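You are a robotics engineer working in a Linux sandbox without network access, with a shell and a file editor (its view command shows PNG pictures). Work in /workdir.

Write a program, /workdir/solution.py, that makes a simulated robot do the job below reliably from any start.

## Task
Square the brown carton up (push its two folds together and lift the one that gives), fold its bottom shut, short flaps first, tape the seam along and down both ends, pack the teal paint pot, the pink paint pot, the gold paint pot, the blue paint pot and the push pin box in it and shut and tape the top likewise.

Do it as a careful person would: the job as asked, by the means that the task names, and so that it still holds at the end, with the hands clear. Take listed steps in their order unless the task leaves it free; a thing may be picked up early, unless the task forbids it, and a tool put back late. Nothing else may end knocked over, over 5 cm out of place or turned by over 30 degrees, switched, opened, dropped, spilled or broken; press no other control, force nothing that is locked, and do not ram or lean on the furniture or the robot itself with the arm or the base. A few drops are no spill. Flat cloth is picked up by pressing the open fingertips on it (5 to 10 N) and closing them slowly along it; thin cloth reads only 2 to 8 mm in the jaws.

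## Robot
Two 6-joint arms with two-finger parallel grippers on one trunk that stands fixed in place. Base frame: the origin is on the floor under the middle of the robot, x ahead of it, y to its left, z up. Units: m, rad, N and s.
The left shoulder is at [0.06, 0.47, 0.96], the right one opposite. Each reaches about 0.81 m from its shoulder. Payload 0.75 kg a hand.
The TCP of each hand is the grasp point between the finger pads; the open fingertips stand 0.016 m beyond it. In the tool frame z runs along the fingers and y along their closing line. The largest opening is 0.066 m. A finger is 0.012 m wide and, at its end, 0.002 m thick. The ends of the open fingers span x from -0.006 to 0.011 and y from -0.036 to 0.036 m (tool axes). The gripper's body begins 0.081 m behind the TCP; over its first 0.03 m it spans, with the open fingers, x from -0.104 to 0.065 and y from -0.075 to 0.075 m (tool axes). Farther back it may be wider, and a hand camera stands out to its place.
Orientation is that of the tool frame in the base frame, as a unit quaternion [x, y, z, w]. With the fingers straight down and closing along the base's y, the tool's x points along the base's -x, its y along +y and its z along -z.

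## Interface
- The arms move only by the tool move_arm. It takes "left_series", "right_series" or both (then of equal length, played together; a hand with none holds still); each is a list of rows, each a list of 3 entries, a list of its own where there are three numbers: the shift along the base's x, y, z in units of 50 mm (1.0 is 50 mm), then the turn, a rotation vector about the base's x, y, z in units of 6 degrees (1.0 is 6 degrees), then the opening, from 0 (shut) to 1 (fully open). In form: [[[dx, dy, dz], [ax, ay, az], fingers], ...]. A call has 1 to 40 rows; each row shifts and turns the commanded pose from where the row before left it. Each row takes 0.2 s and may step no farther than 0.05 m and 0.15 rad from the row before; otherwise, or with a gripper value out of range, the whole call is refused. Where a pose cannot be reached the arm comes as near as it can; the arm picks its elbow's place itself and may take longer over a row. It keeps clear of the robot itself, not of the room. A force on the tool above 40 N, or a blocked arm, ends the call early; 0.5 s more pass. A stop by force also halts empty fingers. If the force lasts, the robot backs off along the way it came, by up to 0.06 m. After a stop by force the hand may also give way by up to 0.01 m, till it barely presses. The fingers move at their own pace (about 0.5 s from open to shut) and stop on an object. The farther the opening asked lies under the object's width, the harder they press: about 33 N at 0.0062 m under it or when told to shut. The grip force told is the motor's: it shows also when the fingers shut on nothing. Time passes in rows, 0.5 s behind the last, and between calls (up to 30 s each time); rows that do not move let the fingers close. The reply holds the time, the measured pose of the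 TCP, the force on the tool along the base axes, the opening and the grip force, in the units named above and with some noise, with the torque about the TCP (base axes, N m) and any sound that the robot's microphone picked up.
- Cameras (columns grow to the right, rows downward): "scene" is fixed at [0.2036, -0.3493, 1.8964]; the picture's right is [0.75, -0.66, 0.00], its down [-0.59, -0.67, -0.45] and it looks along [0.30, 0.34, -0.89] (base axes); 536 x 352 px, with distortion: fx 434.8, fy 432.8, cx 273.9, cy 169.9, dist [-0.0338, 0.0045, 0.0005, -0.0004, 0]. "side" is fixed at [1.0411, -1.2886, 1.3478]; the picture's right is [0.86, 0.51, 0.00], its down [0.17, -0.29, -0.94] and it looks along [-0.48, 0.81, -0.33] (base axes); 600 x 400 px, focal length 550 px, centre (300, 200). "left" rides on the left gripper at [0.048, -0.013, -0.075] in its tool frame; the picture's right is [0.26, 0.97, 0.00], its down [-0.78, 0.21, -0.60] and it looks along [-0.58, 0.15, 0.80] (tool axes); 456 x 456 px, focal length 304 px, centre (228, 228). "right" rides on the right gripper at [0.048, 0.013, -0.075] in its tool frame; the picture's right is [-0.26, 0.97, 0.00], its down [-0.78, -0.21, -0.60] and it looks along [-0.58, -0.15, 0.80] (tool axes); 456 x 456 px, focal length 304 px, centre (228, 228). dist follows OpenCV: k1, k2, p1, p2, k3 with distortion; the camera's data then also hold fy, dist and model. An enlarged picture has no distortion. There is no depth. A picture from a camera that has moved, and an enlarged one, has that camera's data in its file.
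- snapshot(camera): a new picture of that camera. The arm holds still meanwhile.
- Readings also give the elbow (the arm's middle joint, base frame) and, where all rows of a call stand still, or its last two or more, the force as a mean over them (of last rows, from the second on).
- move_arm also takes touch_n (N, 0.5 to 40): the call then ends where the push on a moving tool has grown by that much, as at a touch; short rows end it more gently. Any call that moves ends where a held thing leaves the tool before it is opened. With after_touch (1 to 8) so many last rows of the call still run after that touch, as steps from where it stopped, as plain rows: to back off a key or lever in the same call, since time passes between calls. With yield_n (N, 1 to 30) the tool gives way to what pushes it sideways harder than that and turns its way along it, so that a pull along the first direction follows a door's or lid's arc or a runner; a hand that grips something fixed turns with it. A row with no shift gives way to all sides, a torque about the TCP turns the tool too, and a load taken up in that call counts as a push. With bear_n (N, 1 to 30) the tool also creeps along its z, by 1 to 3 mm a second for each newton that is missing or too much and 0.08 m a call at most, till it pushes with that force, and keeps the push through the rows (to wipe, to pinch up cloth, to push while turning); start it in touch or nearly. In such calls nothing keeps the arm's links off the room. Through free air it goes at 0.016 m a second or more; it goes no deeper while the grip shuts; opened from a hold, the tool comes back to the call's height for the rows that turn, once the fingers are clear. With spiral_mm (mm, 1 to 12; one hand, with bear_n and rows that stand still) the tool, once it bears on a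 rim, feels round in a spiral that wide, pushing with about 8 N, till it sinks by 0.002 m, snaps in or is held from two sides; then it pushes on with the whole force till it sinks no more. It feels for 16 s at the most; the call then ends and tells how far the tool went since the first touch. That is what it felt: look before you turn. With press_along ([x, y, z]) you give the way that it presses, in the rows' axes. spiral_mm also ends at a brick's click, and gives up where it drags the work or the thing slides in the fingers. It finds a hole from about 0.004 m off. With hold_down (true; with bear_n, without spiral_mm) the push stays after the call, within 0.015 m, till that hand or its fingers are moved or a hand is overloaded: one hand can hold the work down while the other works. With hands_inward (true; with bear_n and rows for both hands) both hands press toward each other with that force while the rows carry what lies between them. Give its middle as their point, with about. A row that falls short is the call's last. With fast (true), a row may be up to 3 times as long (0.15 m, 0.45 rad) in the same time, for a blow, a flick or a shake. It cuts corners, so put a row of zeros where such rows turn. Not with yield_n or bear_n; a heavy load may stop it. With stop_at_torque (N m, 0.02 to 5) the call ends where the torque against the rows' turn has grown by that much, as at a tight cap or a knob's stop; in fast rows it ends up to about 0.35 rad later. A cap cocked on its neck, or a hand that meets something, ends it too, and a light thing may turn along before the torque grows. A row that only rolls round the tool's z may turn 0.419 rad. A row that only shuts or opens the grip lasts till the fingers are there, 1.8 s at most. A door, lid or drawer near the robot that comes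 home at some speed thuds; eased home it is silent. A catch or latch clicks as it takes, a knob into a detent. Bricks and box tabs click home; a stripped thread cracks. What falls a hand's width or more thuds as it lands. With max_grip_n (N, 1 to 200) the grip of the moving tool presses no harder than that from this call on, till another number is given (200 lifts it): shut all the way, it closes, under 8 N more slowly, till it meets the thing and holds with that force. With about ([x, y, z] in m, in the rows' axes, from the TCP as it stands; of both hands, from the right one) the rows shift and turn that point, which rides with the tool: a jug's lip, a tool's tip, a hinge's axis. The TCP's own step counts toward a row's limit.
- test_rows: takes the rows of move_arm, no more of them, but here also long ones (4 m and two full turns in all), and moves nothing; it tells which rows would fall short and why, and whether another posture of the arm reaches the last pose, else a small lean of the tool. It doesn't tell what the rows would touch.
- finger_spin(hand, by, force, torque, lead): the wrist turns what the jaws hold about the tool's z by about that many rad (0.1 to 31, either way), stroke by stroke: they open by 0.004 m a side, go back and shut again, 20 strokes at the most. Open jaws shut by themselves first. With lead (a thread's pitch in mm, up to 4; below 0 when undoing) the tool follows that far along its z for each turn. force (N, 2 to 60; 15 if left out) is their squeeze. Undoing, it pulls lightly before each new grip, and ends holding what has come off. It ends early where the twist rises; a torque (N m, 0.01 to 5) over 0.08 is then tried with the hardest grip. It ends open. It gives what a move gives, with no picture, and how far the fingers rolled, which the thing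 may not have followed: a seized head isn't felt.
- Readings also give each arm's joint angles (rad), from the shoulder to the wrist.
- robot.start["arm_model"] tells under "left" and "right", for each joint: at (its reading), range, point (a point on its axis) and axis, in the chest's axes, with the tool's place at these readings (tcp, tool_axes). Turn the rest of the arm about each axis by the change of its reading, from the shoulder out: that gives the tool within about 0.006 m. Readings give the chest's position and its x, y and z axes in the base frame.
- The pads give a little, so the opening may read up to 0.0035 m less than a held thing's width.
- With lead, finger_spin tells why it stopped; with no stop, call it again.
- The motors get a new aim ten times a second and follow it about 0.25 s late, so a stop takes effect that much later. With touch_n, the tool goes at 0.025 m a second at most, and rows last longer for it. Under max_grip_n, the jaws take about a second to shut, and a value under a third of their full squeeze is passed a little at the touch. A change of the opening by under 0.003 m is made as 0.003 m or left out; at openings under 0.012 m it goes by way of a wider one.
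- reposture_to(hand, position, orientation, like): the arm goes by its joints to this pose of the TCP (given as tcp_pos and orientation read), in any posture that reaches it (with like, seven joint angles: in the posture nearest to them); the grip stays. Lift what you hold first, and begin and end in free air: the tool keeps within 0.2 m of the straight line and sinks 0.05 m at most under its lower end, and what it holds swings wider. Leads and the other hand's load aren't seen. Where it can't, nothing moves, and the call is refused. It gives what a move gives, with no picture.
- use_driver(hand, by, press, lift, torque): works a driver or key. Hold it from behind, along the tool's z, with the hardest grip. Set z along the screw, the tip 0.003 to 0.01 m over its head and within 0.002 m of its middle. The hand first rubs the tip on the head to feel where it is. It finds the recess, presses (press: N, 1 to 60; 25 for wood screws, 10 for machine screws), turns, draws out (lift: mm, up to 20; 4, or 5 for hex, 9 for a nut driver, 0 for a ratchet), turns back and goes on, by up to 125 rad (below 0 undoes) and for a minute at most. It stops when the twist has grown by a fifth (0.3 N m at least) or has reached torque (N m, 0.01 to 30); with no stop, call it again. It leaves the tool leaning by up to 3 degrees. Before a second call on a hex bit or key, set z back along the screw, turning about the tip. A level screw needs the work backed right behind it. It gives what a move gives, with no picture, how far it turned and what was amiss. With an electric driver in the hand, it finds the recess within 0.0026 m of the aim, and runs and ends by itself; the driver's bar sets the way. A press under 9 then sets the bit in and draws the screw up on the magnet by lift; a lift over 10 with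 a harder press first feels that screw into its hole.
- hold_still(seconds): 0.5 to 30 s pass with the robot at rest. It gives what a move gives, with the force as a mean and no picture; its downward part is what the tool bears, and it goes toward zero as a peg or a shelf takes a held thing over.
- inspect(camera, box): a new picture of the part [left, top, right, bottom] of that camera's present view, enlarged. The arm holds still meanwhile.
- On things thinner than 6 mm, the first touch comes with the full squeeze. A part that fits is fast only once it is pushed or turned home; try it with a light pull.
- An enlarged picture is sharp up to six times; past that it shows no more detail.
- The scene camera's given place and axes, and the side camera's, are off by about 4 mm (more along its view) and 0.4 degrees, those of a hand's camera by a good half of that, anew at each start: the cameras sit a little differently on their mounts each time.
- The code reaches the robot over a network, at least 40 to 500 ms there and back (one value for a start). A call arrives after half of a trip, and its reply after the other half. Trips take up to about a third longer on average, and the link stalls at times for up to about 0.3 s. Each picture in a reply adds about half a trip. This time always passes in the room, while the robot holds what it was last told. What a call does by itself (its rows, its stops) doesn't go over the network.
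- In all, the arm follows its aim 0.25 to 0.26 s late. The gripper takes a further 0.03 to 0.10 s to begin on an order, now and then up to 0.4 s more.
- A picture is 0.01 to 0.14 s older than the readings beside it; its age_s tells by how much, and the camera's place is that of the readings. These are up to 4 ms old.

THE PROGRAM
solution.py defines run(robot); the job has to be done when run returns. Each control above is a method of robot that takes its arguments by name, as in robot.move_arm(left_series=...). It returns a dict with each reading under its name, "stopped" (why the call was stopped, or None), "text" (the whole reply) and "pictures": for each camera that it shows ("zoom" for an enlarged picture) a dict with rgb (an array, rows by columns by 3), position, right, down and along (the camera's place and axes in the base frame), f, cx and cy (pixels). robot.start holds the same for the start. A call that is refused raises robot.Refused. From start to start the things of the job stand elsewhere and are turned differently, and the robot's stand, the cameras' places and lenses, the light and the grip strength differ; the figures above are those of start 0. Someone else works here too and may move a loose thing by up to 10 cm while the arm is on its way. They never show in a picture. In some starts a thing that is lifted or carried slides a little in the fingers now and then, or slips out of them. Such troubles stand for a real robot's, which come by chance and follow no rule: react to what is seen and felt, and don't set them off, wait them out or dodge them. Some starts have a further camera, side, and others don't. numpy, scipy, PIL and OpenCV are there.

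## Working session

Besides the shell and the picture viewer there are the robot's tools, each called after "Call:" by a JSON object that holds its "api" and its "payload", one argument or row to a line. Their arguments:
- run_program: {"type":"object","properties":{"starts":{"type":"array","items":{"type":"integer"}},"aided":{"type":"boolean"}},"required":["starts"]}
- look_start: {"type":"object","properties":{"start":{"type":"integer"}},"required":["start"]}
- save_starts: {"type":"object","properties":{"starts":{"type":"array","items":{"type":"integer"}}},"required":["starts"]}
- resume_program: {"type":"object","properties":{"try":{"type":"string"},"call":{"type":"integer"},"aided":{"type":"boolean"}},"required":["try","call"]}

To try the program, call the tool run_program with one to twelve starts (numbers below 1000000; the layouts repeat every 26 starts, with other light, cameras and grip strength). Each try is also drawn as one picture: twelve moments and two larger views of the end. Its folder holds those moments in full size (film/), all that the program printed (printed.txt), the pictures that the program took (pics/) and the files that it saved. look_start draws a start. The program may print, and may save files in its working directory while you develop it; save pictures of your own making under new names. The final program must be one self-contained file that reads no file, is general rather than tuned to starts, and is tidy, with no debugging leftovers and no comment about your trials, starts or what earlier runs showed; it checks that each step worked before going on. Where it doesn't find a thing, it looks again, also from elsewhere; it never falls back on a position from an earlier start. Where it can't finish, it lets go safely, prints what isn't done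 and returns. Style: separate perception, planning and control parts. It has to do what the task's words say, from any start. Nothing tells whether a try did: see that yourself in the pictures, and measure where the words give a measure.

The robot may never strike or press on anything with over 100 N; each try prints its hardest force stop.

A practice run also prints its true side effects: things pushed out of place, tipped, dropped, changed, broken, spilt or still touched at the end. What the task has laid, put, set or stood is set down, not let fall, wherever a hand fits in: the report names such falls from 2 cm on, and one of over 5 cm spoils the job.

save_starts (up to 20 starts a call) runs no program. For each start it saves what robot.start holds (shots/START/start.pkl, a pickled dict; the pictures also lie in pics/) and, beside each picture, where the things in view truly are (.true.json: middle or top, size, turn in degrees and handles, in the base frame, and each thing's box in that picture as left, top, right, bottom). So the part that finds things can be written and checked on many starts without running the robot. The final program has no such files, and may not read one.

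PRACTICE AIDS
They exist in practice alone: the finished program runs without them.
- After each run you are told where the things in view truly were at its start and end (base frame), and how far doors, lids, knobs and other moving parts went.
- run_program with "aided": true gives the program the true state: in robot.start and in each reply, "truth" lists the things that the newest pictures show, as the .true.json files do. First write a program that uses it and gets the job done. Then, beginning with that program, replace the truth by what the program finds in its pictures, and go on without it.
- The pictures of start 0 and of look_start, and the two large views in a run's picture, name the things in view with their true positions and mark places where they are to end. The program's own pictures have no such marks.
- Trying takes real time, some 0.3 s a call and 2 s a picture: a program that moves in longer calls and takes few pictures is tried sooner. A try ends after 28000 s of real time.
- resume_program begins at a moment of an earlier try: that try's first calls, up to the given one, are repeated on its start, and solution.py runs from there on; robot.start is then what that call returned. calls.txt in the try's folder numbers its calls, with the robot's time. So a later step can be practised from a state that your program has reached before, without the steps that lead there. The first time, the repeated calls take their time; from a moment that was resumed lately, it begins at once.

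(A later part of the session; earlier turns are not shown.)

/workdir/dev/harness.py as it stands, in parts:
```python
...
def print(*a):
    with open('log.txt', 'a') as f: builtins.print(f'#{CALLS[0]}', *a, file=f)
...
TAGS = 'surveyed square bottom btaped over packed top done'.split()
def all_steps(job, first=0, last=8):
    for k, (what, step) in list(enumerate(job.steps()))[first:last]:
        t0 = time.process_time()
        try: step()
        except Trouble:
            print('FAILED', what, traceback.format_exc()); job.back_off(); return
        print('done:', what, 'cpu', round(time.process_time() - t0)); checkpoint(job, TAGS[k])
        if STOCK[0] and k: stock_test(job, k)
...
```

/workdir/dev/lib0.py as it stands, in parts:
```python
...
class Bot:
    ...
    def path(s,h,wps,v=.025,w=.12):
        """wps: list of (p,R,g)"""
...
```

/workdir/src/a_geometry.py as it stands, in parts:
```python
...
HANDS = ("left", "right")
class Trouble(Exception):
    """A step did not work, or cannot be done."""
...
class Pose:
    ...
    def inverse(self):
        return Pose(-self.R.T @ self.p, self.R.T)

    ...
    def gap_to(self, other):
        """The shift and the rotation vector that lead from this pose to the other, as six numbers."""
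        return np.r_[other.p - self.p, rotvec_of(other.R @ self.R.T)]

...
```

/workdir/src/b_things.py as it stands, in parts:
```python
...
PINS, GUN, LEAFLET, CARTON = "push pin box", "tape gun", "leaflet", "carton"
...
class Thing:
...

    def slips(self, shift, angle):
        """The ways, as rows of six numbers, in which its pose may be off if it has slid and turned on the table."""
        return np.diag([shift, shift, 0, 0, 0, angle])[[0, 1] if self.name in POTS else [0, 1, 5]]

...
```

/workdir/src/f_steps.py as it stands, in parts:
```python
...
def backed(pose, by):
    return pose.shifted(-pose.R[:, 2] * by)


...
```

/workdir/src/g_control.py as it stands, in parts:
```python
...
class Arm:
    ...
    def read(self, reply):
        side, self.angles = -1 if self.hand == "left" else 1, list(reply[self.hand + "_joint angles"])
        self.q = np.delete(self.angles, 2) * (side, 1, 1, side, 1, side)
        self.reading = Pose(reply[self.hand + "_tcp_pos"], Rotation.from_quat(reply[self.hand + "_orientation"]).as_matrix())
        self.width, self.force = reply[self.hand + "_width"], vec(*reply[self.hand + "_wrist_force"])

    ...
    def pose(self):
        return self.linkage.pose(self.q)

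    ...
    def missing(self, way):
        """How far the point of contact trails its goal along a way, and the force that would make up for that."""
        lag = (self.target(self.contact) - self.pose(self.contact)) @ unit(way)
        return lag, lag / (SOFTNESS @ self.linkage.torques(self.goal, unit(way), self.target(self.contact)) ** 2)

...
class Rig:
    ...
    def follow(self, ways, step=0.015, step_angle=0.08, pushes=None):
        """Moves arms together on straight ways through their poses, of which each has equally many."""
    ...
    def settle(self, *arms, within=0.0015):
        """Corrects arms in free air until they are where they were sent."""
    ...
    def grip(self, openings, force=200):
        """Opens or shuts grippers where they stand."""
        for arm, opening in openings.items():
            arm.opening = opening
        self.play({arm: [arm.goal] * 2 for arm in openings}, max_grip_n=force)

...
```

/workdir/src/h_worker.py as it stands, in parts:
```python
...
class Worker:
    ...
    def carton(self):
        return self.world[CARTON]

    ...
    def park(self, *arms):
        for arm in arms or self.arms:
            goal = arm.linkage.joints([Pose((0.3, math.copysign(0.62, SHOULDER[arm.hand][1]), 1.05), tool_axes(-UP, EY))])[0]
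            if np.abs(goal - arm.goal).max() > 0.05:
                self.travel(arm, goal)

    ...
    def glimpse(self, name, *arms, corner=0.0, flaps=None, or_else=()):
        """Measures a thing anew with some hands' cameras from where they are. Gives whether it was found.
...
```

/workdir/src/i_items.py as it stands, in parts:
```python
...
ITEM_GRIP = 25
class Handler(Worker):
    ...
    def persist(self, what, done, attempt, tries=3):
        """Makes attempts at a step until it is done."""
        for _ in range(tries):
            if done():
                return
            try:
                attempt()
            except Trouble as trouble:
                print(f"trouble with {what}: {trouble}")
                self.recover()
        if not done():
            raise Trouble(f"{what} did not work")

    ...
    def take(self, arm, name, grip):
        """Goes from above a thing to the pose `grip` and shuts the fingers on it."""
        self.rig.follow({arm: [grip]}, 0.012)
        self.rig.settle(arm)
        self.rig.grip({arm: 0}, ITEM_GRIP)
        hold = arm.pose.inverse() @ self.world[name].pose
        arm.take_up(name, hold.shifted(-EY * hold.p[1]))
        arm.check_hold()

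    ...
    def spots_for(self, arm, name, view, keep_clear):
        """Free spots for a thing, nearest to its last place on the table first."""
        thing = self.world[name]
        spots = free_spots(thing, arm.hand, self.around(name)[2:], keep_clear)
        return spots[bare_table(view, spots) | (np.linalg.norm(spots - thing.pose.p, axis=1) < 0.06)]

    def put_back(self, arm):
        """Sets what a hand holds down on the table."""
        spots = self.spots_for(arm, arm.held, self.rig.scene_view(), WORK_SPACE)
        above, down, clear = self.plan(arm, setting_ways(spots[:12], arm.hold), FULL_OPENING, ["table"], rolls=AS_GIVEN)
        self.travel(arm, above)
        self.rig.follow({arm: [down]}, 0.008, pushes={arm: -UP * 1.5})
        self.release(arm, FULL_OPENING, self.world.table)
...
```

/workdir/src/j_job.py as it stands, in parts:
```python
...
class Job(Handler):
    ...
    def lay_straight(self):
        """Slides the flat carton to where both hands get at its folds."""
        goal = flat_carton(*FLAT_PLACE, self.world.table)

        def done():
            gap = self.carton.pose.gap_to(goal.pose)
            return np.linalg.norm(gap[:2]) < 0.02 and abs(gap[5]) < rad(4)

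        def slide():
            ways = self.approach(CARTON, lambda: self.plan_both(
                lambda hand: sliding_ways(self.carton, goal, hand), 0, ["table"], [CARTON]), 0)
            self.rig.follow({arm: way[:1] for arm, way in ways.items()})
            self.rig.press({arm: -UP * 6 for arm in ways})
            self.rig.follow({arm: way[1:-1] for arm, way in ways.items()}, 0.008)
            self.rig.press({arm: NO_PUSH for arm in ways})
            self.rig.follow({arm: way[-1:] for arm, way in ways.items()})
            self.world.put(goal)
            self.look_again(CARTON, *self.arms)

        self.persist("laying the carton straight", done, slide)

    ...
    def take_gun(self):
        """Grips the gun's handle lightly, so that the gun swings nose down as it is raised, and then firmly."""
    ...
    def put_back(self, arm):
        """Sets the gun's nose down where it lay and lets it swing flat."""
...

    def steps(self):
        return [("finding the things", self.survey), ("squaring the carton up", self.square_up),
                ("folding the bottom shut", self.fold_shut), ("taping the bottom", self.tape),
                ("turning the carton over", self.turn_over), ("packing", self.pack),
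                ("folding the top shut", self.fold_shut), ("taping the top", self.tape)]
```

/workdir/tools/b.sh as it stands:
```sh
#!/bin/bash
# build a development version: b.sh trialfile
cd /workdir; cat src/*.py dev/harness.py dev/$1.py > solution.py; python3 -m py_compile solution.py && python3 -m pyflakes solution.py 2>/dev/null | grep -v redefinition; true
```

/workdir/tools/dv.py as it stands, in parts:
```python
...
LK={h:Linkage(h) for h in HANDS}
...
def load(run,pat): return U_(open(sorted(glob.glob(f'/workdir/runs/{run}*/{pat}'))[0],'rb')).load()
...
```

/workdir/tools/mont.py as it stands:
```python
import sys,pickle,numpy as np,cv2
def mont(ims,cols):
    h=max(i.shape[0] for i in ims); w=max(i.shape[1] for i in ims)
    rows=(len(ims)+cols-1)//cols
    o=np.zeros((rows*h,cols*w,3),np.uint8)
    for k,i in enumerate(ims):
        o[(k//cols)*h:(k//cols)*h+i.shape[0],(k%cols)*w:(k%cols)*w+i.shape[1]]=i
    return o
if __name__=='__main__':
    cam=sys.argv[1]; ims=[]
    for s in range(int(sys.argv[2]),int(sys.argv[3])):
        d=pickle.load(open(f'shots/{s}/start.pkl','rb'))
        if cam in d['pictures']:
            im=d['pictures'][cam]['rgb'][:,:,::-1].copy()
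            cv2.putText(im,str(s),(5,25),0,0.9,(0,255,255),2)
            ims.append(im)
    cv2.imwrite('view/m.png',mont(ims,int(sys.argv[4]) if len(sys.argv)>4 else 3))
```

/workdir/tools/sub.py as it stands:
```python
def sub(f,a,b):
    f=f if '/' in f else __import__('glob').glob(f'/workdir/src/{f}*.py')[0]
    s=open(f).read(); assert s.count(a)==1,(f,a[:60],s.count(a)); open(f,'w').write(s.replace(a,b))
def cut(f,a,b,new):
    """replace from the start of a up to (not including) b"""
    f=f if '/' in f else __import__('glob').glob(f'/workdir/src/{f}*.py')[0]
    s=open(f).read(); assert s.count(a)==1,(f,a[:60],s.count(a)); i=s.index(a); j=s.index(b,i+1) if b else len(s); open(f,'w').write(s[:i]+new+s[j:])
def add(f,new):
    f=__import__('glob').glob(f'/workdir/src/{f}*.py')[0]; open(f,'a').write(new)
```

```bash
cd /workdir; cat > /tmp/p.py <<'E'
exec(open('tools/dv.py').read())
out=[]
for d in sorted(glob.glob('runs/131_*')+glob.glob('runs/12[0-9]_*')):
    if not os.path.exists(d+'/rec.pkl'): continue
    R=pickle.load(open(d+'/rec.pkl','rb'))
    for h in HANDS:
        r=[x for x in R if x[1]==h]
        for a,b in zip(r,r[1:]):
            A,B=LK[h].pose(a[2]),LK[h].pose(b[2])
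            if b[9]==7 and abs((B.p-A.p)@A.R[:,2]-.075)<.002 and B.p[2]<.79 and not np.any(b[6]):
                g=B.inverse()(LK[h].pose(b[3])((0,0,.016)))-(0,0,.016); out.append((abs(g[1])*1e3,d[5:],b[0],h,g*1e3,b[7][2]-a[7][2]))
out.sort(key=lambda x:-x[0]); print(len(out), np.percentile([o[0] for o in out],[50,90,99]))
for o in out[:10]: print(f'{o[0]:.1f}',*o[1:4],o[4].round(),round(o[5]))
print(np.percentile([o[4][2] for o in out],[0,1,10,50,90,100]),np.percentile([o[5] for o in out],[0,1,10,50,90,99,100]))
E
OMP_NUM_THREADS=1 python3 /tmp/p.py; ls runs/131_start12/film
```

```text
140 [0.915 2.089 3.956]
16.1 131_start12 42 left [  5.  16. -17.] 27
4.4 131_start30 59 left [-2. -4. -5.] 2
3.2 120_start7 590 right [-0.  3.  0.] 1
3.1 131_start12 117 left [-1. -3.  1.] 6
3.1 131_start9 99 left [ 3. -3. -5.] 2
2.8 131_start33 617 left [ 2.  3. -1.] -1
2.7 120_start0 579 left [-1.  3.  2.] 6
2.7 128_start3 549 right [-3.  3. -3.] 1
2.6 131_start30 464 left [-2. -3. -3.] 5
2.5 131_start20 77 left [ 2. -3. -7.] 3
[-16.809  -7.421  -3.734  -0.81    0.665   2.583] [-1.2   -0.344  0.8    3.2    6.51   8.244 27.1  ]
00_0s.png
01_21s.png
02_50s.png
03_64s.png
04_95s.png
05_113s.png
06_135s.png
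07_158s.png
08_190s.png
09_216s.png
10_260s.png
11_285s.png
```

```bash
cd /workdir; cp -r src old/src_137; PYTHONPATH=tools python3 - <<'E'
from sub import *
sub('i','''        self.rig.follow({arm: [grip]}, 0.012)
        self.rig.settle(arm)
        self.rig.grip({arm: 0}, ITEM_GRIP)
''','''        thing = self.world[name]
        self.rig.follow({arm: [backed(grip, 0.035)]}, 0.012)
        if self.glimpse(name, arm) and abs(grip.inverse()(self.world[name].pose.p)[1]) > 0.006 or not self.world[name].is_near(thing.pose, 0.012, 0.25):
            raise Trouble(f"the {name} has been moved")
        self.rig.follow({arm: [grip]}, 0.008)
        if arm.missing(grip.R[:, 2])[0] > 0.011:
            raise Trouble(f"a finger has landed on the {name}")
        self.rig.settle(arm)
        self.rig.grip({arm: 0}, ITEM_GRIP)
''')
sub('b','''    def slips(self, shift, angle):''','''    def is_near(self, pose, distance, angle):
        gap = self.pose.gap_to(pose)
        return np.linalg.norm(gap[:2]) < distance and abs(gap[5]) < angle

    def slips(self, shift, angle):''')
sub('j','''        def done():
            gap = self.carton.pose.gap_to(goal.pose)
            return np.linalg.norm(gap[:2]) < 0.02 and abs(gap[5]) < rad(4)

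''','')
sub('j','''self.persist("laying the carton straight", done, slide)''','''self.persist("laying the carton straight", lambda: self.carton.is_near(goal.pose, 0.02, rad(4)), slide)''')
sub('j','''    def steps(self):''','''    def tidy_up(self):
        """Sees to it that the gun lies where it was found, and takes the hands away."""
        def replace():
            self.take_gun()
            self.put_back(self.right)

        self.persist("putting the gun back", lambda: self.world[GUN].is_near(self.gun_place, 0.038, rad(24)), replace)
        self.park()

    def steps(self):''')
sub('j','''("taping the top", self.tape)]''','''("taping the top", self.tape), ("tidying up", self.tidy_up)]''')
sub('k','''    except Trouble as trouble:
        print(f"stopped, as {trouble}. Not done''','''    except Exception as trouble:
        print(f"stopped, as {trouble}. Not done''')
E
grep -n "def gap_to" -A6 src/a_geometry.py; sed -i "s/^TAGS = .*/TAGS = 'surveyed square bottom btaped over packed top done tidy'.split()/; s/def all_steps(job, first=0, last=8)/def all_steps(job, first=0, last=9)/" dev/harness.py; cat dev/all.py; cat tools/dry2.py | head -80
```

```text
111:    def gap_to(self, other):
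112-        """The shift and the rotation vector that lead from this pose to the other, as six numbers."""
113-        return np.r_[other.p - self.p, rotvec_of(other.R @ self.R.T)]
114-
115-    def moved(self, gap):
116-        return Pose(self.p + gap[:3], turn(gap[3:]) @ self.R)
117-
RESUME=None
def trial(job):
    DRAW[0]=0
    all_steps(job)
"""kinematic dry run: dry2.py 'layouts' step step ..."""
exec(open('/workdir/tools/dv.py').read())
import traceback
START=pickle.load(open('/workdir/shots/20/start.pkl','rb'))
class Fake:
    start=START; Refused=KeyError
STAT={}
def play(self,tracks,pushes=None,**o):
    job=JOB[0]; STAT['calls']=STAT.get('calls',0)+1; STAT['rows']=STAT.get('rows',0)+len(next(iter(tracks.values())))
    Q={a:np.array(tracks[a]) if a in tracks else a.goal[None] for a in job.arms}
    for arm,t in tracks.items():
        t=np.array(t); arm.goal=arm.q=t[-1]; arm.push=(pushes or {}).get(arm,arm.push)
        STAT['m'+arm.hand[0]]=min(STAT.get('m'+arm.hand[0],9),joint_margin(t).min())
        arm.width=arm.opening if arm.opening>0 else WIDTH(arm)
        B=job.around(); m,r=arm.linkage.balls(t,arm.width,arm.load); d=(Boxes(B).distance(m)-r[:,None]).min(0)
        nf=FINGER_BALLS+len(arm.load)
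        for k,b in enumerate(B):
            n=b.name if b.name in job.world.things or b.name in('deck','table') else 'carton'
            own=n=='table' or n=='carton' or (n!='deck' and np.linalg.norm(job.world[n].pose.p-job.world[n].pose.p*0-arm.pose.p)<(.2 if n==GUN else .09)) or n==HELD.get(arm)
            if n=='carton' and not CARTON_TOO[0]: continue
            g=d[nf:,k].min() if own else d[:,k].min(); key=arm.hand[0]+':'+n[:4]
            if g<.012: STAT[key]=min(STAT.get(key,9),g)
    g=ball_gap(*(a.linkage.balls(Q[a],a.width,a.load) for a in job.arms)).min()
    if g<.02: STAT['arms']=min(STAT.get('arms',9),g)
HELD={}; CARTON_TOO=[False]
def WIDTH(arm):
    job=JOB[0]
    if arm in HELD and (len(arm.load) or HELD[arm]==GUN and arm.width==.0195): return .0195 if HELD[arm]==GUN else .05
    for n in ITEMS:
        if n in job.world.things and n not in job.world.packed and np.linalg.norm(job.world[n].pose.p+UP*.03-arm.pose.p)<.02: HELD[arm]=n; return .05
    if GUN in job.world.things and np.linalg.norm(job.world[GUN].pose((-.046,-.018,-.014))-arm.pose.p)<.03: HELD[arm]=GUN; return .0195
    return .003
Rig.play=play; Rig.wait=lambda s,t:None; Rig.anchor=lambda s:None
Rig.hand_view=lambda s,a:None; Rig.scene_view=lambda s,*a:None
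bare_table=lambda v,s:np.ones(len(s),bool)
Worker.look_again=lambda s,name,*a,**k:s.world[name]
Worker.glimpse=lambda s,name,*a,**k:True; Worker.take_stock=lambda s:None
JOB=[None]
if os.path.exists('tools/dry_extra.py'): exec(open('tools/dry_extra.py').read())
def dry(s,steps):
    job=JOB[0]=Job(Fake()); job.world=layout(s); job.park(); out=f'{s:2d}'
    for st in steps:
        STAT.clear(); t0=time.time(); quiet=st.startswith('_'); st=st.lstrip('_')
        try: eval('job.'+st+('' if '(' in st else '()'),{**globals(),'job':job})
        except Trouble as e: out+=f' | {st} TROUBLE {e}'; break
        if not quiet: out+=f' | {st[:9]} {time.time()-t0:.0f}s '+' '.join(f'{k} {v:.2f}' if k in('ml','mr') else f'{k} {v}' if k in ('calls','rows') else f'{k} {v*1e3:.0f}' for k,v in STAT.items() if k!='rows')
    print(out); return job
if __name__=='__main__':
    for s in (LAYOUTS if sys.argv[1]=='all' else eval(sys.argv[1]+',')): dry(s,sys.argv[2:])
```

```bash
cd /workdir; PYTHONPATH=tools python3 - <<'E'
from sub import *
sub('i','''        if self.glimpse(name, arm) and abs(grip.inverse()(self.world[name].pose.p)[1]) > 0.006 or not self.world[name].is_near(thing.pose, 0.012, 0.25):
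''','''        self.glimpse(name, arm)
        if not self.world[name].is_near(thing.pose, 0.006, 0.25):
''')
E
cat tools/dry_extra.py; OMP_NUM_THREADS=1 timeout 500 python3 tools/dry2.py 3 _square_up fold_shut tape turn_over _pack fold_shut tape tidy_up 2>&1 | tail -5 | cut -c1-900
```

```text
side_=side=lambda *a,**k:None; angles_=lambda:''; TRUE={}; m0=mm=dg=lambda v:''
import builtins
def print(*a):
    if a and a[0] not in ('','z','span'): builtins.print(*a)
def stood(job,corner=34): job.world.put(standing_carton(*STAND_PLACE,.74,rad(corner)))
def upright(job,place=None):
    place=place or WORK_PLACE
    job.world.put(Carton(Pose.on_level(*place[:2],.74+LONG_HINGE+BOARD/2,place[2])@Pose(R=turn_about(0,np.pi)),np.pi/2,{(w,e):np.pi/2*(e==BOTTOM) for w in WALLS for e in (1,-1)}))
Job.stood=stood; Job.upright=upright
def flaps(job,**k): job.world.put(job.carton.changed(flaps={(w,job.carton.upper_end):rad(a) for w,a in k.items()}))
def at(job,place): job.world.put(standing_carton(*place,.74))
Job.flaps=flaps; Job.at=at
_p=print
def print(*a):
    if a and not isinstance(a[0],int): _p(*a)
gun_true_=lambda *a:''
Job.look_at_gun=lambda s,*a:None
def print(*a):
    if a and not isinstance(a[0],int) and a[0] not in ('tape','cut') and a[-1] is not None: _p(*a)
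def both(job): job.take_gun(); job.tape_stroke(); job.put_back(job.right)
Job.both=both
def upright(job,place=None): job.world.put(upright_carton(*(place or WORK_PLACE),.74))
Job.upright=upright
Job.at=lambda job,place,d=(0,0,0): at(job,vec(*place)+vec(*d))
Job.look_at_load=lambda s,a:None
Worker.recognise=lambda s,*a,**k:True
Rig.hand_view=lambda s,a:1
mm=m0=lambda v:' '.join(f'{x*1e3:.0f}' for x in np.ravel(v)); dg=lambda v:' '.join(f'{math.degrees(x):.0f}' for x in np.ravel(v))
def print(*a):
    if a and not isinstance(a[0],int) and a[0] not in (*QUIET,'tape','cut','hold','down','span','z','free','') and a[-1] is not None: builtins.print(*a)
QUIET=[]
tape_shown=lambda v,p,a:np.ones(len(p),bool)
_ffl=Job.fold_pair
def _td(s,arm): s.shift(arm,-UP*.009)
Rig.touch_down=_td
            ~~~~~~~^^^^^^^^^^^^^^^^^^^^^^^^^^^^^^^^^^^^^^^^^^^^^^^^^^^^^^^^^^^^^^^^^^
  File "/workdir/src/d_finding.py", line 66, in measure
    parts = [np.ones(len(slips)), [corner] * (corner > 0), list(flaps.values())] + [[view.wobble] * 3 * (view.wobble > 0) for view in views]
                                                                                     ^^^^^^^^^^^
AttributeError: 'int' object has no attribute 'wobble'
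```

```bash
cd /workdir; cat >> tools/dry_extra.py <<'E'
Job.track_gun=lambda s,*a:None
E
OMP_NUM_THREADS=1 timeout 500 python3 tools/dry2.py 3 _square_up fold_shut tape turn_over _pack fold_shut tape tidy_up 2>&1 | tail -5 | cut -c1-900; tools/b.sh all
```

```text
 3 | fold_shut 6s calls 67 ml 0.28 mr 0.16 | tape 1s calls 87 ml 0.23 mr 0.02 | turn_over 2s calls 20 mr 0.24 ml 0.23 | fold_shut 6s calls 74 ml 0.21 mr 0.28 l:deck 12 | tape 1s calls 87 ml 0.18 mr 0.02 | tidy_up 0s 
```

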